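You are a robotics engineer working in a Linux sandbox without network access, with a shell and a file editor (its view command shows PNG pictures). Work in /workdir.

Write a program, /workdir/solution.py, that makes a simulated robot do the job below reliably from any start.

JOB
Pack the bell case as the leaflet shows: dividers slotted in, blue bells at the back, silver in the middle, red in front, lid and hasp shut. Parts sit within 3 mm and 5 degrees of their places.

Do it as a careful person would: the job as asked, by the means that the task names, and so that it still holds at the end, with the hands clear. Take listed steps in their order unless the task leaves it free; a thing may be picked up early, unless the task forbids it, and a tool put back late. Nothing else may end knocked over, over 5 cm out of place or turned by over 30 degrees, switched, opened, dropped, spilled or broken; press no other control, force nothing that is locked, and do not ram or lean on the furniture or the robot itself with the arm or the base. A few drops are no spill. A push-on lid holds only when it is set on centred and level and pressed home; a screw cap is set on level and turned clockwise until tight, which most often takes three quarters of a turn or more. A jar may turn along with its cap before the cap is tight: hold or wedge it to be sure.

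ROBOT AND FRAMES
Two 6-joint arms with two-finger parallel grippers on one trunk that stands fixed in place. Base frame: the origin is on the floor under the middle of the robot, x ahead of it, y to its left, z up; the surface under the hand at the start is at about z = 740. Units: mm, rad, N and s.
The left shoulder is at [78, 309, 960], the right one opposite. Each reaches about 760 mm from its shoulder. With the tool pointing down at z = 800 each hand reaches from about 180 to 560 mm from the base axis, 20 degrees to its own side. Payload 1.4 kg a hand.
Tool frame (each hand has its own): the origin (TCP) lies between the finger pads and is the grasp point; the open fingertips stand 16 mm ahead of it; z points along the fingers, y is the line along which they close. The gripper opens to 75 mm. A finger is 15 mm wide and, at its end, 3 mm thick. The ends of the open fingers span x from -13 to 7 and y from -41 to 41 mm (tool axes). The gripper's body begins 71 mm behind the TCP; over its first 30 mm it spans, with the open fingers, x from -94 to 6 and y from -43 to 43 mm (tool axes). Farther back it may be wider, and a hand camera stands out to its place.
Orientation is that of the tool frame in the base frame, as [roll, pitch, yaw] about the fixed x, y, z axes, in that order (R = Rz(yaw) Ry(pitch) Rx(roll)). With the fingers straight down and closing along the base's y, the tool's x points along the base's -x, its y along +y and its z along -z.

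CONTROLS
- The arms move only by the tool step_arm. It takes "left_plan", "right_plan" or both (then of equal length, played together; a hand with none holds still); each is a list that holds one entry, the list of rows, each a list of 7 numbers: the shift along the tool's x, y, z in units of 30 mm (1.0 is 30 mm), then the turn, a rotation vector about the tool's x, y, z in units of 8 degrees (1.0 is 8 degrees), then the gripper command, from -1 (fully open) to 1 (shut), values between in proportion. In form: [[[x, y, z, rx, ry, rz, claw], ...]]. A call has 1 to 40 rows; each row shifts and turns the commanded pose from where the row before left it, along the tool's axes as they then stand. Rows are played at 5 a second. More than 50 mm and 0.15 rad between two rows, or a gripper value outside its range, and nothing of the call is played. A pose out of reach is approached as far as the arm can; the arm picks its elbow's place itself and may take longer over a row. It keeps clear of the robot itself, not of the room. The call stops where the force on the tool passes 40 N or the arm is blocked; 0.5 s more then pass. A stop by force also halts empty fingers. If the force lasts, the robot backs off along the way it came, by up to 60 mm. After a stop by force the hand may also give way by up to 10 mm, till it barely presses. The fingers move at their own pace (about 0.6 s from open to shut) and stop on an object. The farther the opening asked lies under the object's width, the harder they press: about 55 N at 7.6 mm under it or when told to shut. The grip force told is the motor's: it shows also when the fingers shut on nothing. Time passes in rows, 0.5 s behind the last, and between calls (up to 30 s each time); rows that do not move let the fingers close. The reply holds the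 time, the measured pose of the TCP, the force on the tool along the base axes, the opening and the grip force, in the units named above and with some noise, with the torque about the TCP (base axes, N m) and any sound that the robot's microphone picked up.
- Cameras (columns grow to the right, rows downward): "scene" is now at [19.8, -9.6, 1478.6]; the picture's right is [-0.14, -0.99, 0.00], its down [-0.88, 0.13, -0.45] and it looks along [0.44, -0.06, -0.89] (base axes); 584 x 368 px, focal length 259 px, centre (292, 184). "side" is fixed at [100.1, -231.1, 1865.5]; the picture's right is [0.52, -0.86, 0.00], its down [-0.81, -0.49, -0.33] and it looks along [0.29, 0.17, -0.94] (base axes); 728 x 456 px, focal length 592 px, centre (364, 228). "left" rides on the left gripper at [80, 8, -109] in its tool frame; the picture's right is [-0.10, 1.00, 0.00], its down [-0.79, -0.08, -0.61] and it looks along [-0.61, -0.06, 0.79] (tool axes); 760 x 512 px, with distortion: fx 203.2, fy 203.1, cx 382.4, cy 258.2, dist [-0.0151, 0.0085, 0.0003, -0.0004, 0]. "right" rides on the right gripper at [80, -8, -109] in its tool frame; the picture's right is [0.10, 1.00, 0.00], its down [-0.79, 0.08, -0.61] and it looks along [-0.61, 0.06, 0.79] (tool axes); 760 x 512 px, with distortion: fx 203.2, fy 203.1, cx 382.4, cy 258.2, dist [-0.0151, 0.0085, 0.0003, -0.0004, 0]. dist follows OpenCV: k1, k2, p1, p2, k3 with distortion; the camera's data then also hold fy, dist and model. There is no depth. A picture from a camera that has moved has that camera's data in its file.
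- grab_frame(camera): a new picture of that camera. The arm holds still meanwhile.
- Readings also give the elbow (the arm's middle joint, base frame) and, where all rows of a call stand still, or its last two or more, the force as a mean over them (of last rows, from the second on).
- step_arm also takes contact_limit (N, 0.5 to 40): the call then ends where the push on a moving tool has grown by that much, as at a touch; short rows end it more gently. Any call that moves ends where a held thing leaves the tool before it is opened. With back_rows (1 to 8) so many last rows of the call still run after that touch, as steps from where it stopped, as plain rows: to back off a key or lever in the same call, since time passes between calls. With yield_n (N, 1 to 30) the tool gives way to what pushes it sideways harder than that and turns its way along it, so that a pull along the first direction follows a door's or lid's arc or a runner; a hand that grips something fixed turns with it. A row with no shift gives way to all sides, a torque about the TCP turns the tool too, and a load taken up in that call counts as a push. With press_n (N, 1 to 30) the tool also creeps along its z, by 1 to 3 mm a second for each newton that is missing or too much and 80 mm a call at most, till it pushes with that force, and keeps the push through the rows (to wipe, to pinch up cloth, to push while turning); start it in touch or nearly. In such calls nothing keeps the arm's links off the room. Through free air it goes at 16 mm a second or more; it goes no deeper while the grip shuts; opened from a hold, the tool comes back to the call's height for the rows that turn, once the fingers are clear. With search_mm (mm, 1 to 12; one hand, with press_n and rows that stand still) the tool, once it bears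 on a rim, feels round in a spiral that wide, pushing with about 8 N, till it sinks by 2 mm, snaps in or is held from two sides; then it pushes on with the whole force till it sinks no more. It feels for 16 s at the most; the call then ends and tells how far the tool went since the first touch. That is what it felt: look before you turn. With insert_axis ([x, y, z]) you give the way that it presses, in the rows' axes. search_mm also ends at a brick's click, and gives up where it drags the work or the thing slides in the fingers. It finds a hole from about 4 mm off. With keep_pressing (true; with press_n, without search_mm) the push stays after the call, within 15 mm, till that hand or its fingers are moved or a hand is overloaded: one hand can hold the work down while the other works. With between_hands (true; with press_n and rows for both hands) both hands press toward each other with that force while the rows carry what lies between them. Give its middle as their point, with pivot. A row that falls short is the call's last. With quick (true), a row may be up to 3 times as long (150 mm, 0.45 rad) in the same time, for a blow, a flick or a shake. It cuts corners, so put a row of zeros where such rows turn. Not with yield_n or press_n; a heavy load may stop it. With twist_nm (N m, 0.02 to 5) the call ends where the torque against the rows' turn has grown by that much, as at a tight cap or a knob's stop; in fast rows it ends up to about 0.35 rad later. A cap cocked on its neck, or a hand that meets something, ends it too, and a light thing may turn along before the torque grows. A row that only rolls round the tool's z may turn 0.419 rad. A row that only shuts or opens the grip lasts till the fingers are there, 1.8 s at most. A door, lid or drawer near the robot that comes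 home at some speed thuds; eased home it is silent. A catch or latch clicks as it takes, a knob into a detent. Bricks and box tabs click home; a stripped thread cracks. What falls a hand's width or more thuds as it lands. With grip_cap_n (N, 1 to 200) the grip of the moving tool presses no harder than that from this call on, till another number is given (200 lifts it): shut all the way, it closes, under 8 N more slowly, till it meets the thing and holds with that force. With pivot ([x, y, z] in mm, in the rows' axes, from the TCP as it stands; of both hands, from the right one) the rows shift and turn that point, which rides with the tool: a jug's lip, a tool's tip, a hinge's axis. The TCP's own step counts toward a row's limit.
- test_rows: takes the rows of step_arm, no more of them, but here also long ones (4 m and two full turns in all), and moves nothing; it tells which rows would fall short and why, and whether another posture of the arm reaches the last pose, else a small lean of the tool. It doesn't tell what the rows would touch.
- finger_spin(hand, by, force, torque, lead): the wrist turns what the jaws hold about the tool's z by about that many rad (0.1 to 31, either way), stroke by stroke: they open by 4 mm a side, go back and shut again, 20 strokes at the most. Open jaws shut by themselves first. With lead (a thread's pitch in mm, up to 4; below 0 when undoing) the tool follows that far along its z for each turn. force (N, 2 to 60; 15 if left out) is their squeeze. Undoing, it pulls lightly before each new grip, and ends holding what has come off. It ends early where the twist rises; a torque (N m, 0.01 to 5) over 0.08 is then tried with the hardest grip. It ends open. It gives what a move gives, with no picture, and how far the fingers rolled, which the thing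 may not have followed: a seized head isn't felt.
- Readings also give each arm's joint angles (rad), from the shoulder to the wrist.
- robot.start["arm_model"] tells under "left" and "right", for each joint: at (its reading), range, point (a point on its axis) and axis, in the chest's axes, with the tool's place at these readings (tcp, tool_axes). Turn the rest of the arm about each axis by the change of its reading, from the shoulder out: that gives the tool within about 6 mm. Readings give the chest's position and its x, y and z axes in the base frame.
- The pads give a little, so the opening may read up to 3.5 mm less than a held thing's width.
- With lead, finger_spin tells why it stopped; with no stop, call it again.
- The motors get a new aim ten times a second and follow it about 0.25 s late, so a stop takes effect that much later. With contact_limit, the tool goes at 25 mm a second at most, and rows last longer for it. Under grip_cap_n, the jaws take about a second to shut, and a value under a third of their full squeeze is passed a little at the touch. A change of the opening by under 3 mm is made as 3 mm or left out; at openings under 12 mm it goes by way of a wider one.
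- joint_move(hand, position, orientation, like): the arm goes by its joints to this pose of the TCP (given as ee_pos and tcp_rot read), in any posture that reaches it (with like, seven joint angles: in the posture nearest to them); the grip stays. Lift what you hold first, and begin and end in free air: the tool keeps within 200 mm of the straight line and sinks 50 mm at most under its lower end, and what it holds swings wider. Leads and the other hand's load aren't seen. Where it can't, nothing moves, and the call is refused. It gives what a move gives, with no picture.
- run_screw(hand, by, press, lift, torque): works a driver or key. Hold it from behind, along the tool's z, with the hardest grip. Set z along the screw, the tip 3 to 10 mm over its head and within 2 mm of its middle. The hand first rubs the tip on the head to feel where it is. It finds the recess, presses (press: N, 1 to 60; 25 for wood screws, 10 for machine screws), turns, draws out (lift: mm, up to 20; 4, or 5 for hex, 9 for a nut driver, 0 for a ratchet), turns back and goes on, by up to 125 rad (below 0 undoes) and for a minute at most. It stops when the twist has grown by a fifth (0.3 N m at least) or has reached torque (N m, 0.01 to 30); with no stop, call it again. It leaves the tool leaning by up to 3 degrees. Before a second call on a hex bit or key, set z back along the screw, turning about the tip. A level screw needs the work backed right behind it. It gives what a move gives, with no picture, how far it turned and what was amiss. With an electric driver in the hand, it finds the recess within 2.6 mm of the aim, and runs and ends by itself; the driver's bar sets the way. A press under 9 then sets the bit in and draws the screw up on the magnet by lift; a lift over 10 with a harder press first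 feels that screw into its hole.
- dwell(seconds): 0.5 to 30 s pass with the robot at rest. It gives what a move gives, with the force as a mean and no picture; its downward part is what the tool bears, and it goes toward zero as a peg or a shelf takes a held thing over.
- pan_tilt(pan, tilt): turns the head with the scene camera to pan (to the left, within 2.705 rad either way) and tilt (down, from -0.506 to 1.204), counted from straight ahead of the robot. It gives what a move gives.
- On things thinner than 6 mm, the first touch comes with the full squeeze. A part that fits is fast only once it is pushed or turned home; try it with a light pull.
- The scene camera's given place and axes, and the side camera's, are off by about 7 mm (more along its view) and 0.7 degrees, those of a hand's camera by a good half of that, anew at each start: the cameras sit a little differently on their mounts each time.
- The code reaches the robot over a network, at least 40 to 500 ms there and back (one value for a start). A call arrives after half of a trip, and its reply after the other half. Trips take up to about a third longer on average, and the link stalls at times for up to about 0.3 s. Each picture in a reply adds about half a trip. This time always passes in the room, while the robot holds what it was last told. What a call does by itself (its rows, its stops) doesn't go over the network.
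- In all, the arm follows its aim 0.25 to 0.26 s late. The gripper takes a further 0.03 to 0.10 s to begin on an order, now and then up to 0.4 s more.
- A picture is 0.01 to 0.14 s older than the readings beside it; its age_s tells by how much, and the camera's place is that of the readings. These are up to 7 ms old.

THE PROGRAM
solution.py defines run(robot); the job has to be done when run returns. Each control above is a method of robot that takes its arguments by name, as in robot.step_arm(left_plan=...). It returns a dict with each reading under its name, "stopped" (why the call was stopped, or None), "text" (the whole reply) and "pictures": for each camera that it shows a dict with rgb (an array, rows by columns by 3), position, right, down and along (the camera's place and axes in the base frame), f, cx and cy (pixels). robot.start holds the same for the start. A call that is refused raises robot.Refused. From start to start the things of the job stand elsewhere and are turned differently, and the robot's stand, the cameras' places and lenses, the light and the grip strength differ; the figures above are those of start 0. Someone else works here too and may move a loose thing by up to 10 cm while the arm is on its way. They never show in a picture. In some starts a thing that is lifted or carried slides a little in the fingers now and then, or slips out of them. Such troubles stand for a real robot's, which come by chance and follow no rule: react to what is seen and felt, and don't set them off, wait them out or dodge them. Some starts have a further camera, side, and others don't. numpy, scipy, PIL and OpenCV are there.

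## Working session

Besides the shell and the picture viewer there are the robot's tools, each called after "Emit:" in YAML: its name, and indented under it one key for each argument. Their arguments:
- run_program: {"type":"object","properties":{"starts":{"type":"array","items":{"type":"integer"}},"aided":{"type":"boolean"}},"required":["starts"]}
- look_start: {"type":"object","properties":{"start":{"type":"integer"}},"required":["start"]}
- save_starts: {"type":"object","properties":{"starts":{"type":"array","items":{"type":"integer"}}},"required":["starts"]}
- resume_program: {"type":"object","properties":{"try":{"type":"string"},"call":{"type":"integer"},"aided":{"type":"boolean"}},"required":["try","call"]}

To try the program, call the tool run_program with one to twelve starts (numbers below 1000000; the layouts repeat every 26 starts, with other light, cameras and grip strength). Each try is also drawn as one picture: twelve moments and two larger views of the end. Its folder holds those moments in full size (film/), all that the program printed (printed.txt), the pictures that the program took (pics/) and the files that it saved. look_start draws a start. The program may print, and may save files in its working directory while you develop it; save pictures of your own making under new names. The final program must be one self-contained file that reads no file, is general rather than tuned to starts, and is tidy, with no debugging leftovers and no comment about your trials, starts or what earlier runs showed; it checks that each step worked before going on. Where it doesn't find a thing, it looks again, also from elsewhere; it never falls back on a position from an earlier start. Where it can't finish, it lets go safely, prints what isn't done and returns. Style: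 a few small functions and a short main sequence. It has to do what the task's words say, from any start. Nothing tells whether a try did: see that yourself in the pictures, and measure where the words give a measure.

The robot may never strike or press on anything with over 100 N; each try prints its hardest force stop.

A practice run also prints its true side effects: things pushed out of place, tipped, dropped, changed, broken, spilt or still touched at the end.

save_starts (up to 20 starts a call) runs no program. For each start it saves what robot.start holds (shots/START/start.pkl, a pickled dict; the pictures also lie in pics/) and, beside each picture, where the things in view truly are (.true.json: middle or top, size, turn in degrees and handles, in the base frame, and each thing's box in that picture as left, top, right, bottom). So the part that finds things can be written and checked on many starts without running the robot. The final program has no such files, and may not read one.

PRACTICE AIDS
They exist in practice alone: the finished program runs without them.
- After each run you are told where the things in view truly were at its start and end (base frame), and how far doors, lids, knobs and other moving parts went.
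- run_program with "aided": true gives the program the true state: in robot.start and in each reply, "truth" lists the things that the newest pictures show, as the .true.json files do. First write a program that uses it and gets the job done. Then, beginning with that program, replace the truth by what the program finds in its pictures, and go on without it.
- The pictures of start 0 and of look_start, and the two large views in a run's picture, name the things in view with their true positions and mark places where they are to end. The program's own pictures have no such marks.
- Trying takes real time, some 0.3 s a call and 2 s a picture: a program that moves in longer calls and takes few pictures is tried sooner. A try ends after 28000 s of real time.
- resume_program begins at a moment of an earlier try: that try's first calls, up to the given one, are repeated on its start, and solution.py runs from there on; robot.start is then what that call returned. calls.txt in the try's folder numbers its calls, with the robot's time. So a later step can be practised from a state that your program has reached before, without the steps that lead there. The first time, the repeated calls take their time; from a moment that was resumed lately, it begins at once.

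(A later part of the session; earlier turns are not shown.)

```bash
cd /workdir && wc -l src/*.py && cat src/60_job.py
```

```text
   87 src/10_geometry.py
  148 src/20_shapes.py
  170 src/30_vision.py
  170 src/40_arm.py
  229 src/50_table.py
  553 src/60_job.py
 1357 total
# ---------------------------------------------------------------- looking

ANY_POSE = np.array([4, 4, 4, 7, 7, 0])


def note(*words):
    pass


def park(table, arm):
    goal = tool((240, 480 * arm.side, 960), 0, 0)
    if norm(arm.pose[:3, 3] - goal[:3, 3]) > 40:
        table.travel(arm, goal)


def survey(table):
    """Finds the three things with the head camera, from other directions if need be."""
    missing = [table.case, table.rack, table.tray]
    for pan, tilt in ((0.1, 1.08), (0.45, 1.0), (-0.35, 1.0), (0.1, 0.85)):
        table.robot.pan_tilt(pan=pan, tilt=tilt)
        view = View(table.robot.grab_frame(camera='scene')['pictures']['scene'])
        missing = [thing for thing in missing if not table.spot(view, thing)]
        if not missing:
            return
    raise Trouble(f'the {missing[0].name} was not found')


def calibrate(table, arm):
    """Finds where the hand's camera truly sits, from the open fingers in its picture, and its tint."""
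    spread, found = np.array([3, 3, 5, 0.5, 0.5, 0.5]), []
    for heading in (20, 50, -10):
        table.travel(arm, tool((340, 400 * arm.side, 910), heading * arm.side, 5))
        view, edges = arm.view(), finger_edges(arm.gap, arm.side)
        view.pose = np.eye(4)
        x, match = fit(view, lambda _: (edges, []), lambda x: twist(x * spread) @ inv(arm.told_mount), 6, [])
        found.append((match, *x))
        note('calibrate', match, x * spread)
        if match > 0.78:
            break
    arm.mount = arm.told_mount @ inv(twist(max(found)[1:] * spread))
    arm.tint = np.median(blueness(view.image[:200, 200:560]))


def rise_over(table, arm, place, heading, height, tilts):
    """Takes a hand to about a height over a place, in the first way that has room."""
    poses = [place @ tool((x, y, height), heading + turn, tilt) for y, turn, x, tilt in
             product((0, 40 * arm.side), (0, -25 * arm.side), (-60, -30, -90, 0, -140, -200), tilts)]
    points = hand_points(arm.gap)
    poses.sort(key=lambda pose: norm((pose - place)[:2, 3]) > 120)
    table.travel(arm, max(poses, key=lambda pose: min(table.room(arm, [pose], points), 12)))


def overlook(table, arm, thing, heading=0):
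    """Looks at a thing from well above its front."""
    rise_over(table, arm, thing.pose, heading, 220 if thing is table.tray else 170, (25, 10, 40))
    return table.look(arm, thing)


def peer(table, arm, point, heading=0):
    """Looks steeply down on a point."""
    rise_over(table, arm, flat(point[0] + 50, point[1], 0, TABLE), heading, 150, (0, 15, 30))
    return arm.view()


def find_bells(table, expected=None):
    """Finds the bells that stand on or by the tray; if some are expected there, only those count."""
    arm, tray = table.right, table.tray
    table.parts = [part for part in table.parts if part.holder is not tray]
    for heading in (0, 35, -30):
        view = overlook(table, arm, tray, heading)
        blocks = placed(arm.pose, hand_boxes(arm.gap)) + placed(table.case.pose, [box((-90, -99, 0), (90, 99, 99))])
        stands = [table.ground(x, y) for x, y, _ in apply(tray.pose, grid(0, 0, 200, 200, 20))]
        for score, pose in search_bells(view, stands, 20, blocks):
            bell = Part(bell_colour(view, pose, arm.tint), tray, inv(tray.pose) @ pose)
            note('bell', bell.kind, score, bell.local[:2, 3])
            if (score > 0.38 and bell.kind in table.missing() and nearest(bell, tray.parts()) > 36
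                    and (expected is None or nearest(bell, [old for old in expected if old.kind == bell.kind]) < 5)):
                table.parts.append(bell)
        if len(tray.parts()) == (9 if expected is None else len(expected)):
            return


def nearest(bell, others):
    """The distance between a bell's middle and that of the nearest of the other bells."""
    return min([norm(apply(bell.pose - other.pose, BELL_MIDDLE)) for other in others if other.is_bell], default=np.inf)


def find_stray(table):
    """Looks closely, from where it was lost on, for a missing bell in any pose."""
    start = table.tray.pose[:3, 3] if table.lost_at is None else table.lost_at
    points = sorted(apply(table.tray.pose, grid(0, 150, 75, 450, 150)), key=lambda point: norm(point - start))
    best_match, best = 0.24, None
    for point in [start] + points:
        arm = table.left if point[1] > 130 else table.right
        park(table, table.other(arm))
        for bell in suspects(table, arm, point):
            match = confirm(table, arm, bell)
            if match > best_match:
                best_match, best = match, bell
            if best_match > 0.36:
                return best
    if best is None:
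        raise Trouble(f'a {table.missing()[0]} bell was not found')
    return best


def suspects(table, arm, point):
    """The likeliest unknown bells around a point: upright, leaning or lying."""
    view, found = peer(table, arm, point), []
    for tilt, turn, step in ((0, 360, 20), (12, 45, 20), (38, 20, 20), (100, 10, 40)):
        grounds = [table.ground(x, y, tilt > 45) for x, y, _ in grid(*point[:2], 120, 120, step)]
        stands = [ground @ tipped(heading, tilt) for ground in grounds for heading in range(0, 360, turn)
                  if tilt != 38 or ground[2, 3] == TABLE + CASE_FLOOR]
        for score, pose in search_bells(view, stands, step, table.blocks(arm)):
            bell = Part('bell', table.top, up(-TABLE) @ pose)
            if score > 0.25 and table.admits(bell):
                found.append((score + table.measure(view, arm, bell, ANY_POSE), bell))
                note('stray', score, found[-1][0] - score, apply(bell.pose, BELL_MIDDLE), bell.lean)
    return [bell for merit, bell in sorted(found, key=lambda find: -find[0])[:3] if merit > 0.58]


def confirm(table, arm, bell):
    """Measures what may be a missing bell from more sides; returns how well it matches one."""
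    matches = []
    for heading, doubt in ((50, 1), (-50, 0.7), (0, 0.4)):
        view = peer(table, arm, apply(bell.pose, BELL_MIDDLE), heading)
        matches.append(table.measure(view, arm, bell, doubt * ANY_POSE))
        if np.mean(matches) < 0.2:
            break
    bell.kind = bell_colour(view, bell.pose, arm.tint)
    note('confirm', bell.kind, np.array(matches) * 100, apply(bell.pose, BELL_MIDDLE), bell.lean, table.admits(bell))
    if bell.lean < 6:
        bell.local = up(-TABLE) @ table.ground(*apply(bell.pose, BELL_MIDDLE)[:2])
    cluttered = min(norm(apply(bell.pose, BELL_MIDDLE)[:2] - thing.pose[:2, 3]) for thing in (table.case, table.rack)) < 120
    return (np.mean(matches) - 0.06 * cluttered) * (bell.kind in table.missing() and table.admits(bell))


# ---------------------------------------------------------------- packing

PLACES = ([('long', flat(x, 0, 90, CASE_FLOOR)) for x in (26.25, -26.25)]
          + [('short', flat(0, y, 0, CASE_FLOOR)) for y in (-29.25, 29.25)]
          + [(colour, flat(x, y, 0, CASE_FLOOR)) for colour, x in zip(COLOURS, (52.5, 0, -52.5)) for y in (58.5, 0, -58.5)])


def grasp_pose(part, heading, tilt):
    """The hand in the frame of a part that it holds; from the side, it takes a bell with the fingertips."""
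    return tool((0, 0, part.grip_height), heading, tilt) @ up(-11 if abs(tilt) > 45 else 0)


def best_heading(table, arm, part, place, tilt, *without):
    """How well, and with which heading, a hand can hold a part at a place and above it."""
    def merit(heading):
        low = place @ grasp_pose(part, heading, tilt)
        poses = [low, up(part.lift / 2) @ low, up(part.lift) @ low]
        novelty = [norm(apply(pose, points) - apply(barred, points), axis=1).max() - 30
                   for pose in poses for barred in arm.barred]
        return (min(table.room(arm, poses, points, part, *without), 14, *novelty)
                - 0.02 * abs(arm.solve(low)[5]) - 30 * abs(low[2, 1]))

    points = np.minimum(hand_points(part.opening), (np.inf, np.inf, 2 if abs(tilt) > 45 else 16))
    return max((merit(heading), heading) for heading in (range(-180, 180, 12) if part.is_bell else (0, 180)))


def plan(table, arm, part, start, goal):
    """The merit, heading and tilt of the best grasp that suits a part both at the start and at the goal."""
    options = []
    for tilt in (24, 32, 40) if part.is_bell else (5, 15, 25, 35, 42):
        (here, heading), (there, _) = (best_heading(table, arm, part, place, tilt) for place in (start, goal))
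        options.append((min(here, there) - (0.15 if part.is_bell else 0.03) * (tilt - 22), heading, tilt))
    return max(options)


def choose(table, kind, place):
    """Plans the next move toward a place: arm, part, heading and tilt. The part learns where it is bound."""
    goal, loose = table.case.pose @ place, [part for part in table.parts if part.kind == kind and not part.packed]
    loose = ([part for part in loose if norm((part.pose - goal)[:2, 3]) < 20]
             or [part for part in loose if part.holder is not table.tray] or loose)
    moves = []
    for arm in [table.right, table.left] if loose[0].is_bell else [table.left]:
        moves += [(*plan(table, arm, part, part.pose, goal), arm, part, (table.case, place)) for part in loose]
        merit, heading, tilt, arm, part, bound = max(moves, key=lambda move: move[0])
        note('plan', arm.name, merit, heading, tilt)
        if merit > 6:
            break
    if merit < 4 and part.is_bell:
        spot = free_spot(table, part, [(table.left, 40)])[1]
        first = plan(table, table.right, part, part.pose, spot)
        if min(first[0], plan(table, table.left, part, spot, goal)[0]) > merit + 2:
            (merit, heading, tilt), arm, bound = first, table.right, (table.tray, inv(table.tray.pose) @ spot)
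    if merit < -15:
        raise Trouble(f'no hand can take a {kind} part to its place')
    part.bound = bound
    return arm, part, heading, tilt


def free_spot(table, bell, holds, lying=False):
    """The merit and pose of the best free place on or right of the tray, for holds given as (arm, tilt)."""
    def distance(spot, parts):
        return min([norm((part.pose - spot)[:2] @ (*BELL_MIDDLE, 1)) for part in parts], default=np.inf)

    def merit(spot):
        return (min(best_heading(table, arm, bell, spot, tilt)[0] for arm, tilt in holds)
                - max(0, 170 - distance(spot, [part for part in others if part.lean > 25])) / 15)

    others, radius = [part for part in table.parts if part is not bell], 55 if lying else 27
    points = [point for point in grid(0, -90, 90, 180, 30, 0) if abs(np.abs(point).max() - 118) > radius]
    spots = [table.ground(x, y) @ stance for x, y, _ in apply(table.tray.pose, points)
             for stance in ([tipped(-110, 100), tipped(90, 100)] if lying else [np.eye(4)])]
    return max(((merit(spot), spot) for spot in spots if distance(spot, others) > radius + 27), key=lambda pair: pair[0])


def pick(table, arm, part, heading, tilt):
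    holder, grasp, askew = part.holder, grasp_pose(part, heading, tilt), part.lean > 1
    park(table, table.other(arm))
    arm.opening = part.opening
    table.travel(arm, up(part.lift) @ part.pose @ grasp)
    spread = (3, 3, 3, 3, 3, 0) if askew else (3, 3, 0, 0, 0, 0) if part.is_bell else (3, 0.5, 0, 0, 0, 0.3)
    if table.measure(table.look(arm, holder), arm, part, spread) < 0.25:
        table.lose(part)
        raise Trouble(f'a {part.kind} part is not where it was')
    arm.go(up(34) @ part.pose @ grasp, 12)
    if part.is_bell:
        table.measure(arm.view(), arm, part, (1.5, 1.5, 1.5, 2 * askew, 2 * askew, 0))
    else:
        table.measure(table.look(arm, holder), arm, part, (1, 0.5, 0, 0, 0, 0.3))
    if abs(tilt) > 45:
        arm.settle(up(5) @ part.pose @ grasp)
        arm.move(up(-1) @ part.pose @ grasp, 3, touching=True)
    else:
        arm.settle(part.pose @ grasp)
    arm.grip(0)
    note('grip', arm.gap, untwist(inv(grasp) @ inv(part.pose) @ arm.pose))
    shift = untwist(inv(arm.pose) @ part.pose @ grasp)
    part.origin, arm.took_at = (holder, part.local), arm.pose
    part.local = twist(shift * (1, 0, 1, 0, 1, 0)) @ inv(grasp_pose(part, 0, tilt))
    part.holder, part.tilt, arm.load = arm, tilt, part
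    if not arm.holds():
        raise Trouble(f'the fingers missed a {part.kind} part')
    arm.go(up(part.lift) @ arm.pose, 10)


def set_aside(table, arm):
    """Sets the held bell on a free spot.

    Held from the side, it is left on its rim to rock upright, or else laid down so that it is easier to take.
    """
    bell, sideways = arm.load, abs(arm.load.tilt) > 45
    tilt = bell.tilt - 15 * np.sign(bell.tilt) * sideways
    merit, spot = free_spot(table, bell, [(arm, tilt)])
    if sideways and (merit < 4 or abs(tilt) > 70):
        tilt = bell.tilt
        merit, spot = free_spot(table, bell, [(arm, tilt), (table.right, -75)], lying=True)
    hand = spot @ grasp_pose(bell, best_heading(table, arm, bell, spot, tilt)[1], tilt)
    note('aside', merit, tilt, apply(inv(table.tray.pose), spot[:3, 3]))
    table.travel(arm, up(bell.lift) @ hand)
    arm.go(up(12) @ hand, 10)
    arm.move(up(-2) @ hand, 3, touching=True)
    arm.load = None
    table.lose(bell)
    arm.grip(bell.opening + 8)
    arm.go(up(10) @ hand @ up(-30), 8)
    arm.go(up(bell.lift) @ arm.pose, 12)


def stand_up(table, bell):
    """Takes a toppled bell, by its skirt if the handle is out of reach, or first a bell that is in the way."""
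    others = [part for part in table.parts if part.is_bell and not part.packed and part.lean < 25]
    for bell.grip_height, without in product((HANDLE, SKIRT), ([], others)):
        grasps = [(*best_heading(table, arm, bell, bell.pose, tilt, *without), tilt, arm)
                  for arm in table.arms for tilt in (*range(-42, 43, 14), *range(55, 136, 10), *range(-105, -54, 10))]
        merit, heading, tilt, arm = max(grasps, key=lambda g: min(g[0], 6) - 0.05 * abs(g[2]) - 2.5 * g[3].side)
        note('stand', arm.name, merit, heading, tilt, bell.grip_height, len(without))
        if merit > -2:
            break
    else:
        raise Trouble(f'a {bell.kind} bell lies where no hand can take it')
    if without:
        points = apply(bell.pose @ grasp_pose(bell, heading, tilt), hand_points(bell.opening))
        bell, arm = min(others, key=lambda part: clearance(points, [part.hull()])), table.right
        _, heading, tilt = plan(table, arm, bell, bell.pose, bell.pose)
    pick(table, arm, bell, heading, tilt)
    set_aside(table, arm)


def gather(table):
    """Finds the bells that are missing, and stands up those that have toppled."""
    for _ in range(16):
        toppled = [part for part in table.parts if part.lean > 25]
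        if table.missing():
            table.parts.append(find_stray(table))
        elif toppled:
            stand_up(table, toppled[0])
        else:
            return
    raise Trouble('a bell does not stand up')


def hover(table, arm, goal):
    """Takes the hand to the goal, and corrects it until the picture has the held part where it should be."""
    part = arm.load
    for _ in range(5):
        arm.settle(goal(), part.local[:3, 3], 0.6)
        table.look(arm, part.bound[0])
        error = (goal() @ part.local - part.pose)[:3, 3]
        note('hover', error)
        if norm(error[:2]) < 0.75:
            return


def slot_in(table, arm, hand):
    """Lowers a divider between its ribs, anew if it meets their tops, and presses it home."""
    def press(stages, enough):
        for height, sway in stages:
            arm.move(hand(height, along), 4, touching=True)
            if sway:
                arm.follow([hand(height, along + sway * np.cos(angle), sway * np.sin(angle))
                            for angle in np.arange(0, 7, 0.7)] + [hand(height, along)], touching=True)
            left = (arm.pose - hand(0))[2, 3]
            note('down', height, untwist(inv(hand(0) @ arm.load.local) @ arm.load.pose))
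            if left < enough or left - height > 27:
                break
        return left

    for along in (-1, -2.5, 0.5):
        hover(table, arm, lambda: hand(55, along))
        if press([(32, 0), (39, 4), (28, 4)], 37) < 37:
            break
        arm.move(hand(57), 6, touching=True)
    else:
        raise Trouble('a divider does not find its slots')
    left = press([(15, 0), (-3, 0), (-10, 3), (-18, 6)], 1.2)
    arm.move(arm.pose, touching=True)
    if left > 12:
        raise Trouble('a divider sticks in its slots')


def put(table, arm):
    """Sets the held part down where it is bound, and measures whether it sits there.

    A long divider leans toward the robot as far as its slots allow, so that the wrist clears the lid.
    """
    def hand(height, along=0, across=0):
        above = frame((0, 0, height), (-np.clip(height / 11, 1, 3.5) * (part.kind == 'long'), 0, 0))
        return holder.pose @ place @ above @ flat(0, 0, heading) @ flat(along, across) @ inv(part.local)

    part, (holder, place) = arm.load, arm.load.bound
    heading = best_heading(table, arm, part, holder.pose @ place, part.tilt)[1]
    table.travel(arm, hand(part.lift))
    view = table.look(arm, holder)
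    table.measure(view, arm, part, (2, 0.3, 2, 0.3, 2, 0) if part.is_bell else (1, 0.3, 1.5, 0.2, 1.5, 0.2))
    arm.go(hand(55), 10)
    if part.is_bell:
        table.measure(table.look(arm, holder), arm, part, (1, 0.3, 1, 0.3, 1, 0))
        arm.settle(hand(46), part.local[:3, 3], 2)
        ahead = 0.07 * (part.tilt - 13)  # a bell comes to rest nearer to a leaning hand
        arm.go(hand(9, ahead), 10)
        hover(table, arm, lambda: hand(3.5, ahead))
    else:
        slot_in(table, arm, hand)
    part.local, part.holder, arm.load = place, holder, None
    arm.grip(24)
    arm.go(up(part.lift) @ arm.pose, 12)
    if not part.is_bell:
        table.travel(arm, part.pose @ flat(0, 70) @ inv(part.pose) @ arm.pose)
    if table.measure(table.look(arm, holder), arm, part, (1.5, 1.5, 0, 0, 0, 0) if part.is_bell else (0, 0, 2, 0, 0, 0)) < 0.25:
        table.lose(part)
        raise Trouble(f'a {part.kind} part is not where it was put')
    error = untwist(inv(place) @ part.local)
    note('put', part.kind, error, 0.07 * (part.tilt - 13))
    part.packed = holder is table.case and norm(error[:3]) < (min(2.1 + 0.2 * part.tries, 2.7) if part.is_bell else 3)
    part.tries += holder is table.case
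    if part.packed and not part.is_bell:
        part.local = place


def review(table):
    """Measures the packed bells from three sides; those that have shifted count as loose again."""
    arm, finds = table.left, {part: [] for part in table.parts if part.is_bell and part.packed}
    park(table, table.right)
    for y, heading in ((58, 45), (0, 0), (-58, -45)):
        rise_over(table, arm, table.case.pose @ flat(90, y), heading, 130, (0, 12, 25, 40))
        view = table.look(arm, table.case)
        for bell, found in finds.items():
            bell.local = bell.bound[1]
            found.append((max(table.measure(view, arm, bell, (2.5, 2.5, 0, 0, 0, 0)) - 0.2, 0.01), bell.local))
    for bell, found in finds.items():
        weights, poses = zip(*found)
        bell.local = np.average(poses, 0, weights)
        bell.packed = norm((bell.local - bell.bound[1])[:3, 3]) < 2.6
        note('review', bell.kind, np.array(weights) * 100, bell.bound[1][:2, 3], (bell.local - bell.bound[1])[:2, 3])
    table.shaken = False


def pack(table, count):
    """Fills that many of the places, in the leaflet's order."""
    for _ in range(9):
        gaps = [(kind, place) for kind, place in PLACES[:count]
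                if not any(part.packed and part.bound[1] is place for part in table.parts)]
        if gaps:
            if not any(arm.load for arm in table.arms):
                gather(table)
                pick(table, *choose(table, *gaps[0]))
            put(table, table.left if table.left.load else table.right)
        elif table.shaken:
            review(table)
        else:
            return
    raise Trouble('a part does not sit in its place')


# ---------------------------------------------------------------- closing

def close_lid(table):
    """Pinches the hasp and eases the lid down along its arc."""
    def hand(angle):
        return table.case.pose @ tool(apply(hasp_pose(angle, 80), (0, 0, -36)), 0, tilt + (60 - tilt) * angle / 100) @ up(-4)

    arm = table.left
    park(table, table.right)
    overlook(table, arm, table.case)
    for tilt in (28, 24, 20, 16):
        if arm.reaches([frame((-8, 0, 0)) @ hand(angle) for angle in (30, -2)]):
            break
    arm.opening = 50
    table.travel(arm, hand(table.lid) @ up(-70))
    arm.go(hand(table.lid), 10)
    arm.grip(0, 10)
    if 22 < arm.gap < 29:
        arc = np.r_[np.arange(table.lid - 1, 10, -3), 10:-1.9:-0.6]
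        arm.follow([hand(angle) for angle in arc], touching=True)
        table.lid = min(arc, key=lambda angle: norm(hand(angle)[:3, 3] - arm.pose[:3, 3]))
    note('lid', tilt, table.lid, arm.gap, str('thud' in table.robot._last['text']), table.robot._last['left_force'])
    shut = table.lid < 3 and 22 < arm.gap < 29
    arm.grip(50)
    arm.go(arm.pose @ up(-50))
    if not shut:
        raise Trouble('the lid did not shut')
    table.lid, table.case.bare, table.case.usual_match = 0.0, shut_case_shape(), 0


def measure_hasp(table, arm):
    def pose_at(x, start):
        return table.case.pose @ frame(x[1:]) @ hasp_pose(0, start + 7 * x[0])

    view, blocks = table.look(arm, table.case), placed(arm.pose, hand_boxes(arm.gap))
    fits = [(*fit(view, hasp_shape, lambda x: pose_at(x * (1, 0.4, 0.7, 0.7), start), 4, blocks, 30), start)
            for start in range(0, 101, 14)]
    x, match, start = max(fits, key=lambda found: found[1])
    table.hasp = start + 7 * x[0]
    note('hasp', table.hasp, match, x[1:], np.array([f[1] * 100 for f in fits]))
    if match < 0.3:
        raise Trouble('the hasp was not seen')


def close_hasp(table):
    """Folds the hasp down with the side of a fingertip, and presses it until it is seen to be shut."""
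    def hand(angle, deeper=0):
        tip = frame(apply(hasp_pose(0, angle), (deeper - 4, 0, -41)), (0, -lean, 0))
        return table.case.pose @ tip @ tool((0, 0, 0), -90 * arm.side, 10) @ up(-16)

    points = hand_points(0)
    for lean, arm in product((42, 36, 30, 24), table.arms):
        poses = [hand(115), hand(60, -15), hand(0, -10)]
        if (table.room(arm, poses, points[points[:, 2] < -30]) > 5
                and arm.reaches([frame((-8, 0, 0)) @ pose for pose in poses])):
            break
    note('push', lean, arm.name)
    park(table, table.other(arm))
    arm.opening = 0
    table.travel(arm, hand(115))
    for deeper in (8, 16, 28, 40, None):
        measure_hasp(table, arm)
        if table.hasp < 3 or not deeper:
            break
        arc = [hand(angle) for angle in np.arange(table.hasp + 20, 0, -7)]
        note('pushed', arm.follow(arc + [hand(0, depth) for depth in range(0, deeper + 1, 2)], touching=True),
             table.robot._last[arm.name + '_force'], apply(inv(table.case.pose) @ arm.pose, (0, 0, 16)))
        arm.follow([hand(0, depth) for depth in range(deeper, -12, -8)] + [hand(30, -15), hand(60, -15)], touching=True)
    arm.go(up(30) @ hand(100))
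    if table.hasp >= 3:
        raise Trouble('the hasp did not shut')


# ---------------------------------------------------------------- the job

def prepare(table):
    for arm in table.arms:
        arm.go(tool((240, 480 * arm.side, 960), 0, 0))
    table.parts = [Part(kind, table.rack, flat(x, 0, 90, TRAY_FLOOR))
                   for kind, x in (('long', 60), ('long', 20), ('short', -20), ('short', -60))]
    survey(table)
    calibrate(table, table.right)
    find_bells(table)
    park(table, table.right)
    calibrate(table, table.left)
    overlook(table, table.left, table.rack)
    overlook(table, table.left, table.case)


def recover(table):
    """Takes the hands out of the way and finds everything anew."""
    for arm in table.arms:
        if arm.load and not arm.holds():
            table.lose(arm.load)
            arm.load = None
        if not arm.load:
            arm.grip(max(arm.opening, 26))
        if arm.pose[2, 3] < TABLE + 150:
            goals = [frame((-back, 0, TABLE + 160 - arm.pose[2, 3])) @ arm.pose for back in (0, 25, 50, 80)]
            arm.move(max(goals, key=lambda goal: min(arm.slack([goal]), 0)), 12)
        park(table, arm)
    if table.lid > 90:
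        survey(table)
    if table.missing() and table.tray.parts():
        find_bells(table, table.tray.parts())


def attempt(table, step, *details):
    """Does a step, again after each trouble; tells whether it worked."""
    for troubles in range(6):
        try:
            if troubles:
                recover(table)
            step(table, *details)
            return True
        except (Trouble, table.robot.Refused) as trouble:
            note('TROUBLE', trouble)
            print(table.robot.n, 'Trouble:', trouble)
    return False


def withdraw(table):
    """Puts back what a hand still holds, and takes both hands clear."""
    for arm in table.arms:
        if arm.holds():
            table.travel(arm, up(arm.load.lift) @ arm.took_at)
            arm.move(arm.took_at, 5, touching=True)
            arm.grip(arm.load.opening)
            arm.go(up(100) @ arm.pose, 12)
        park(table, arm)


def run(robot):
    table = Table(robot)
    steps = [('finding the things', prepare)]
    steps += [(f'{kind} {"bell" if kind in COLOURS else "divider"}', pack, index + 1)
              for index, (kind, _) in enumerate(PLACES)]
    steps += [('lid', close_lid), ('hasp', close_hasp)]
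    while steps and attempt(table, *steps[0][1:]):
        steps.pop(0)
    attempt(table, withdraw)
    if steps:
        print('Not done:', ', '.join(step[0] for step in steps))
```

```bash
cd /workdir && cat src/50_table.py
```

```text
# ---------------------------------------------------------------- what stands on the table

class Part:
    """A divider or a bell; its pose counts from its holder, which is a thing or an arm."""

    def __init__(self, kind, holder, pose):
        self.kind, self.holder, self.local = kind, holder, pose
        self.is_bell = kind not in ('long', 'short')
        self.half = {'long': LONG, 'short': SHORT}.get(kind)
        self.solid = divider_shape(self.half) if self.half else (np.zeros((0, 4, 3)), BELL_BOXES)
        self.extent = (21, 21, 84) if self.is_bell else (self.half, 2, DIVIDER_HEIGHT)
        self.grip_height, self.lift = (HANDLE, 96) if self.is_bell else (38, 62)
        self.tilt = self.origin = self.bound = None
        self.packed, self.tries = False, 0

    @property
    def pose(self):
        return self.holder.pose @ self.local

    @property
    def lean(self):
        return np.degrees(np.arccos(min(self.pose[2, 2], 1)))

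    @property
    def opening(self):
        return 46 if self.grip_height == SKIRT else 26

    def shape(self, eye):
        return (bell_outline(eye), []) if self.is_bell else self.solid

    def hull(self):
        x, y, z = self.extent
        return box((-x, -y, 0), (x, y, z), self.pose)

    def corners(self):
        x, y, z = self.extent
        return np.array(list(product((-x, 0, x), (-y, y), (0, z / 2))))


class Thing:
    """The case, the rack or the tray."""

    def __init__(self, table, index, name, shape, marks, surround):
        self.table, self.name, self.slots = table, name, slice(12 + 3 * index, 15 + 3 * index)
        self.bare, self.marks, self.surround, self.usual_match = shape, marks, surround, 0

    @property
    def pose(self):
        return flat(*self.table.state[self.slots], TABLE)

    def parts(self):
        return [part for part in self.table.parts if part.holder is self]

    def landmarks(self):
        """The parts that help to place the thing; packed bells do not, as they are checked against it."""
        return [part for part in self.parts() if not (part.is_bell and self is self.table.case)]

    def shape(self, eye):
        edges = [moved(part.local, part.shape(apply(inv(part.local), eye))[0]) for part in self.landmarks()]
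        return (np.concatenate([self.bare[0]] + edges),
                self.bare[1] + [block for part in self.parts() if not part.is_bell
                                for block in placed(part.local, part.solid[1])])


class Table:
    """Keeps a Kalman estimate of both arms' joint offsets and of where the things stand."""

    def __init__(self, robot):
        def marks(half_x, half_y, z, limit=np.inf):
            points = ring(half_x, half_y, z, ANY, 20)[:, 0]
            return points[points[:, 0] < limit]

        self.robot, self.parts, self.lid, self.hasp = robot, [], 100.0, 80.0
        self.left, self.right = self.arms = Arm(robot, 'left', 1), Arm(robot, 'right', -1)
        self.state, self.cov = np.zeros(21), np.diag([1.5 ** 2] * 12 + [0.0] * 9)
        self.top, self.lost_at, self.shaken = SimpleNamespace(pose=up(TABLE), bare=([], [])), None, False
        lid = lid_pose(self.lid)
        self.case = Thing(self, 0, 'case', case_shape(),
                          np.r_[marks(80, 88, 52), marks(80, 88, 8), marks(40, 55, 8),
                                apply(lid, np.r_[marks(80, 88, 4), marks(80, 88, 40)])],
                          np.r_[marks(100, 112, 0, 60), apply(lid, marks(100, 112, 45, 60))])
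        self.rack = Thing(self, 1, 'rack', rack_shape(), marks(78, 88, 8), marks(98, 108, 8))
        self.tray = Thing(self, 2, 'tray', tray_shape(), marks(117.5, 117.5, 11),
                          np.r_[marks(103, 103, 11), marks(133, 133, 11)])

    def other(self, arm):
        return self.left if arm is self.right else self.right

    def lose(self, part):
        """Forgets where a bell is; a divider that left the hand is next sought where it was taken."""
        if part.is_bell:
            self.lost_at = apply(part.pose, BELL_MIDDLE)
            self.shaken |= norm(self.lost_at[:2] - self.case.pose[:2, 3]) < 150
            self.parts.remove(part)
        elif part.holder in self.arms:
            part.holder, part.local = part.origin

    def missing(self):
        """The colours of the bells whose places are not known."""
        return list((Counter(COLOURS * 3) - Counter(part.kind for part in self.parts)).elements())

    def ground(self, x, y, lying=False):
        """The frame on which a bell would rest there; in the case, a lying one rests on the dividers."""
        for thing, half, z in ((self.tray, 120, TRAY_FLOOR), (self.case, 90, CASE_FLOOR + lying * DIVIDER_HEIGHT)):
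            if np.abs(apply(inv(thing.pose), (x, y, TABLE))).max() < half:
                return frame((x, y, TABLE + z))
        return frame((x, y, TABLE))

    def admits(self, bell):
        """Whether a bell could be there: above the ground and not within another."""
        axis = apply(bell.pose, [(0, 0, 10), BELL_MIDDLE, (0, 0, 75)])
        others = [block for part in self.parts for block in placed(part.pose, part.solid[1])]
        return (all(z > self.ground(x, y, bell.lean > 45)[2, 3] - 4 for x, y, z in axis)
                and clearance(axis[:2], others) > 3)

    def doubt(self, thing, mm, degrees):
        extra = np.zeros(21)
        extra[thing.slots] = mm ** 2, mm ** 2, degrees ** 2
        return np.diag(extra)

    def spot(self, view, thing):
        """Finds a thing anywhere in a picture of the head camera; tells whether it did."""
        def refine(place):
            x, match = fit(view, thing.shape, lambda x: flat(*(place + x * (12, 8, 3)), TABLE), 3, [])
            note('spot', thing.name, place + x * (12, 8, 3), match)
            return match, *(place + x * (12, 8, 3))

        places = search_table(view, table_cues(view)[thing.name], thing.marks, thing.surround)
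        match, *place = max(map(refine, places), default=[0])
        if match < 0.25:
            return False
        if norm((place - self.state[thing.slots]) / (30, 30, 5)) > 1:
            self.state[thing.slots] = place
            self.cov[thing.slots], self.cov[:, thing.slots] = 0, 0
        self.cov += self.doubt(thing, 9, 1.5)
        return True

    def blocks(self, arm, *without):
        """What hides things from a hand's camera."""
        boxes = [block for part in self.parts if part not in without for block in placed(part.pose, part.solid[1])]
        if self.case not in without:
            boxes += placed(self.case.pose, self.case.bare[1][:4]) + [self.lid_box()]
        return boxes + placed(arm.pose, hand_boxes(arm.gap))

    def lid_box(self):
        return box((-86, -95, 0), (86, 95, 48), self.case.pose @ lid_pose(self.lid))

    def look(self, arm, thing):
        """Fits a thing in a new picture of the hand's camera, and corrects the arm by it."""
        def in_tool(state):
            return inv(forward(arm.side, arm.joints + state[own])) @ flat(*state[thing.slots], TABLE)

        view, own = arm.view(), slice(0, 6) if arm is self.left else slice(6, 12)
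        if thing is self.top:
            return view
        guess, noise = in_tool(self.state), np.diag([0.8, 0.8, 0.8, 0.25, 0.25, 0.25]) ** 2
        slopes = np.stack([untwist(in_tool(self.state + 0.01 * e) @ inv(guess)) / 0.01 for e in np.eye(21)], 1)
        hand, blocks, found = arm.pose, self.blocks(arm, thing, *thing.landmarks()), []
        for mm, degrees, starts in ((2, 1, 150), (12, 5, 700)):
            spread = np.linalg.cholesky(slopes @ (self.cov + self.doubt(thing, mm, degrees)) @ slopes.T + 3 * noise)
            x, match = fit(view, thing.shape, lambda x: hand @ twist(spread @ x) @ guess, 6, blocks, starts)
            found.append((match, *spread @ x))
            if match > 0.55:
                break
        match, *error = max(found)
        surprise = error @ inv(slopes @ self.cov @ slopes.T + noise) @ error
        note('look', arm.name, thing.name, match, np.array(error), surprise)
        if match < max(0.3, 0.68 * thing.usual_match):
            thing.usual_match = 0
            raise Trouble(f'the {thing.name} is not where it was')
        thing.usual_match = (thing.usual_match + match) / 2
        self.cov += self.doubt(thing, 20, 8) if surprise > 20 else self.doubt(thing, 0.2, 0.1)
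        gain = self.cov @ slopes.T @ inv(slopes @ self.cov @ slopes.T + noise)
        self.state, self.cov = self.state + gain @ error, self.cov - gain @ slopes @ self.cov
        self.left.offsets, self.right.offsets = self.state[:6], self.state[6:12]
        arm.fix = thing.pose @ inv(twist(error) @ guess) @ inv(forward(arm.side, arm.joints + arm.offsets))
        view.pose = arm.pose @ arm.mount
        return view

    def measure(self, view, arm, part, spread, starts=60):
        """Refines a part's pose along the axes that the spread allows; returns the match."""
        def change(x):
            return up(pivot) @ twist(axes @ x) @ up(-pivot)

        axes, pose = np.diag(spread)[:, np.array(spread) > 0], part.pose
        pivot = part.grip_height if part.holder is arm else BELL_MIDDLE[2]
        blocks = self.blocks(arm, part)
        if part.holder is not arm:
            blocks += placed(part.holder.pose, part.holder.bare[1])
        x, match = fit(view, part.shape, lambda x: pose @ change(x), axes.shape[1], blocks, starts)
        note('measure', part.kind, match, axes @ x)
        part.local = part.local @ change(x)
        return match

    def obstacles(self, *without):
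        """What a hand has to keep clear of; the leaflet stands behind the tray."""
        boxes = [self.lid_box(), box((-8, -14, -47), (2, 14, 2), self.case.pose @ hasp_pose(self.lid, self.hasp)),
                 box((-999, -999, 0), (999, 999, TABLE)), box((150, -260, 0), (300, 200, 330), self.tray.pose),
                 box((-120, -120, -50), (120, 120, TRAY_FLOOR), self.tray.pose)]
        boxes += [wall for thing in (self.case, self.rack, self.tray) for wall in placed(thing.pose, thing.bare[1][:4])]
        return boxes + BODY + [part.hull() for part in self.parts if part not in without and part.holder not in self.arms]

    def room(self, arm, poses, points, *without):
        """The least of the clearance in mm and the joints' slack in degrees over some poses."""
        points = [apply(pose, points) for pose in poses]
        points += [apply(wrist_pose(arm.side, arm.solve(pose)), WRIST_MOTOR) for pose in poses]
        return min(clearance(np.concatenate(points), self.obstacles(*without)), arm.slack(poses) + 2)

    def travel(self, arm, goal):
        """Takes a hand to the goal, drawing it back on the way as far as the lid and the rest require."""
        def room(route):
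            stops = [arm.pose] + route
            return self.room(arm, [pose for a, b in zip(stops, stops[1:])
                                   for pose in blend(arm.side, a, b, np.linspace(0, 1, 12))], points)

        points = hand_points(max(arm.gap, arm.opening))
        if arm.load:
            points = np.r_[points, apply(arm.load.local, arm.load.corners())]
        height = max(arm.pose[2, 3], goal[2, 3], TABLE + 150)
        turned = frame(arm.pose[:3, 3] - goal[:3, 3]) @ goal
        routes = [[goal]] + [[frame((-back, 0, height - pose[2, 3])) @ pose for pose in (first, goal)] + [goal]
                             for first in (arm.pose, turned) for back in (0, 40, 80, 120, 160)]
        enough = min(self.room(arm, [arm.pose, goal], points) - 2, 15)
        route = max(routes, key=lambda route: min(room(route), enough))
        note('travel', arm.name, len(route), room(route), enough)
        for pose in route:
            arm.go(pose)
```

```bash
cd /workdir && cat src/40_arm.py
```

```text
# ---------------------------------------------------------------- arms

JOINT_LOW = np.array([-148.0, -88, 38, -88, 2, -118])
JOINT_HIGH = np.array([173.0, 118, 175, 88, 178, 118])
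FULL_GAP = 75.0
WRIST_MOTOR = np.array([(x, y, z) for x in (45, 81) for y, z in ((-29, 0), (-20, -20), (0, -29), (20, -20), (29, 0))])
BODY = [box((-200, -600, 0), (200, 600, 795)), box((-200, -600, 0), (175, 600, 854)), box((-40, -40, 0), (40, 40, 1500)),
        box((18, 258, 0), (102, 342, 995)), box((18, -342, 0), (102, -258, 995))]


def wrist_pose(side, joints):
    """The frame in which the wrist's motor is fixed; side is 1 for the left arm and -1 for the right."""
    a, b, c, d = joints[:4]
    return (flat(60, 300 * side, -side * a, 960) @ frame((20, 0, 0), (0, b, 0)) @ frame((0, 0, 264), (0, c - 90, 0))
            @ frame((245, 0, 60), (0, d - 90, 0)) @ up(-74))


def forward(side, joints):
    """Tool pose for six joint angles."""
    return (wrist_pose(side, joints) @ frame(turn=(side * (joints[4] - 90), 0, 0)) @ flat(0, 0, side * joints[5])
            @ tool((-44, 0, -166.3), 0, 0))


def inverse(side, pose):
    """Joint angles for a tool pose; out of reach, the elbow comes out straight."""
    wrist = apply(pose, (-44, 0, -166.3)) - (60, 300 * side, 960)
    swing = np.degrees(np.arctan2(wrist[1], wrist[0]))
    hand = (flat(0, 0, -swing) @ pose @ tool((0, 0, 0), 0, 0))[:3, :3]
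    pitch, roll, spin = Rotation.from_matrix(hand).as_euler('YXZ')
    out, high = np.hypot(*wrist[:2]) - 20 + 74 * np.sin(pitch), wrist[2] + 74 * np.cos(pitch)
    upper, fore = 264, np.hypot(245, 60)
    bend = np.arccos(np.clip((out ** 2 + high ** 2 - upper ** 2 - fore ** 2) / (2 * upper * fore), -1, 1))
    shoulder = np.arctan2(out, high) - np.arctan2(fore * np.sin(bend), upper + fore * np.cos(bend))
    elbow = bend + np.arctan2(60, 245)
    return np.r_[-side * swing, np.degrees([shoulder, elbow, pitch - shoulder - elbow + np.pi,
                                            np.pi / 2 + side * roll, side * spin])]


def blend(side, start, end, shares):
    """Tool poses on the straight way between two, with heading and tilt changing evenly."""
    ends = [np.r_[pose[:3, 3], Rotation.from_matrix((pose @ tool((0, 0, 0), 0, 0))[:3, :3]).as_euler('ZYX', True)]
            for pose in (start, end)]
    for step in ends:
        swing = np.degrees(np.arctan2(step[1] - 300 * side, step[0] - 60))
        step[3] = swing + (step[3] - swing + 180) % 360 - 180
    steps = [ends[0] + (ends[1] - ends[0]) * share for share in shares]
    return [tool(step[:3], step[3], -step[4]) @ frame(turn=(-step[5], 0, 0)) for step in steps]


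def hand_points(gap):
    """Points on the fingers, the gripper's body, its camera and the wrist."""
    fingers = [(x, s * (gap / 2 + y), z) for s in (1, -1) for x, y, z in
               ((6, 3, 16), (-5, 3, 16), (6, 8, -12), (-40, 8, -12), (6, 24, -52), (-44, 25, -54), (-94, 26, -56))]
    body = list(product((6, -44, -94), (-43, 0, 43), (-71, -101)))
    camera = [(x, y, z) for x, z in ((63, -122), (97, -96), (111, -114), (77, -140)) for y in (-32, 0, 32)]
    return np.array(fingers + body + camera + list(product((-9, -79), (-35, 35), (-166, -200))))


class Arm:
    """Moves one hand in true coordinates, making up for joint offsets, sag and friction."""

    def __init__(self, robot, name, side):
        self.robot, self.name, self.side = robot, name, side
        self.offsets, self.fix = np.zeros(6), np.eye(4)
        self.sag, self.drag = np.zeros(6), np.array([0.17, 0.35, 0.22, 0.25, 0.25, 0.25])
        self.opening, self.load, self.took_at = FULL_GAP, None, None
        self.tint, self.barred = 0, []
        self.read(robot.start)
        self.aim = self.joints
        self.told_mount = inv(forward(side, self.joints)) @ View(robot.start['pictures'][name]).pose
        self.mount = self.told_mount

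    def read(self, reply):
        pose = frame(reply[self.name + '_ee_pos'])
        pose[:3, :3] = Rotation.from_euler('xyz', reply[self.name + '_tcp_rot']).as_matrix()
        self.joints, self.gap = inverse(self.side, pose), reply[self.name + '_finger_gap']

    @property
    def pose(self):
        return self.fix @ forward(self.side, self.joints + self.offsets)

    def holds(self):
        return self.load and (7 < self.gap < self.load.opening - 10 if self.load.is_bell else 0.7 < self.gap < 4)

    def solve(self, pose):
        return inverse(self.side, inv(self.fix) @ pose) - self.offsets

    def slack(self, poses):
        """Degrees left to the nearest joint limit."""
        joints = np.array([self.solve(pose) for pose in poses])
        return min((joints - JOINT_LOW).min(), (JOINT_HIGH - joints).min())

    def view(self):
        view = View(self.robot.grab_frame(camera=self.name)['pictures'][self.name])
        self.joints = inverse(self.side, view.pose @ inv(self.told_mount))
        view.pose = self.pose @ self.mount
        return view

    def steps(self, aims):
        """The tool's shifts and turns from each set of joint angles to the next."""
        poses = [forward(self.side, joints) for joints in aims]
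        return [untwist(inv(one) @ other) for one, other in zip(poses, poses[1:])]

    def rows(self, steps):
        return {self.name + '_plan': [[[*map(float, step / (30, 30, 30, 8, 8, 8)), 1 - 2 * self.opening / FULL_GAP]
                                       for step in steps]]}

    def reaches(self, poses):
        """Whether the robot would let the hand go through these poses."""
        rows = self.rows(self.steps([self.aim, *map(self.solve, poses)]))
        return 'fall short' not in self.robot.test_rows(**rows)['text']

    def play(self, steps, **options):
        """Sends shifts and turns of the commanded pose; returns why the arm stopped early, if it did."""
        for first in range(0, len(steps), 40):
            reply = self.robot.step_arm(**self.rows(steps[first:first + 40]), **options)
            self.read(reply)
            if reply['stopped'] or 'out of reach' in reply['text']:
                self.aim = self.joints + self.sag
                if 'out of reach' in reply['text'] or 'forearm' in reply['text']:
                    self.barred.append(self.pose)
                return reply['stopped'] or f'the {self.name} arm fell short'
        return None

    def grip(self, opening, force=200):
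        self.opening = opening
        self.play([np.zeros(6)] * (3 if force == 200 else 6), grip_cap_n=force)

    def follow(self, poses, touching=False, **options):
        """Plays a path. Each joint is led by its friction; what is missed in free air is learnt."""
        steps, last, way = [], self.joints, np.zeros(6)
        if self.slack(poses[-1:]) < -15:
            raise Trouble(f'out of reach for the {self.name} arm')
        for joints in map(self.solve, poses):
            way = np.clip(way + (joints - last) / 0.2, -1, 1)
            aim = joints + self.sag + way * self.drag
            step, = self.steps([self.aim, aim])
            steps += self.steps(np.linspace(self.aim, aim, 2 + int(max(norm(step[:3]) / 45, norm(step[3:]) / 7.7))))
            self.aim, last = aim, joints
        stopped = self.play(steps + [np.zeros(6)] * 2, **options)
        if not stopped and not touching:
            missed = np.clip(last - self.joints, -0.6, 0.6)
            self.sag = np.clip(self.sag + 0.5 * missed, -2.5, 2.5)
            self.drag = np.clip(self.drag + 0.05 * missed * way, 0.03, 0.8)
        return stopped

    def move(self, goal, step=25, **options):
        way = untwist(inv(self.pose) @ goal)
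        count = int(np.ceil(max(norm(way[:3]) / step, norm(way[3:]) / 4.5, 1)))
        shares = 0.5 - 0.5 * np.cos(np.pi * np.arange(1, count + 1) / count)
        return self.follow(blend(self.side, self.pose, goal, shares), **options)

    def go(self, goal, step=25):
        stopped = self.move(goal, step)
        if stopped:
            raise Trouble(stopped)

    def settle(self, goal, point=(0, 0, 0), within=0.8):
        """Nudges the command until a point that rides with the tool is where the goal pose has it."""
        for _ in range(9):
            error = apply(goal, point) - apply(self.pose, point)
            if norm(error * (1, 1, 0.5)) < within:
                return
            aim, count = forward(self.side, self.aim), int(norm(error) / 5) + 2
            self.aim = inverse(self.side, frame(0.75 * error) @ aim)
            stopped = self.play([np.r_[0.75 * error @ aim[:3, :3] / count, 0, 0, 0]] * count + [np.zeros(6)])
            if stopped:
                raise Trouble(stopped)
```

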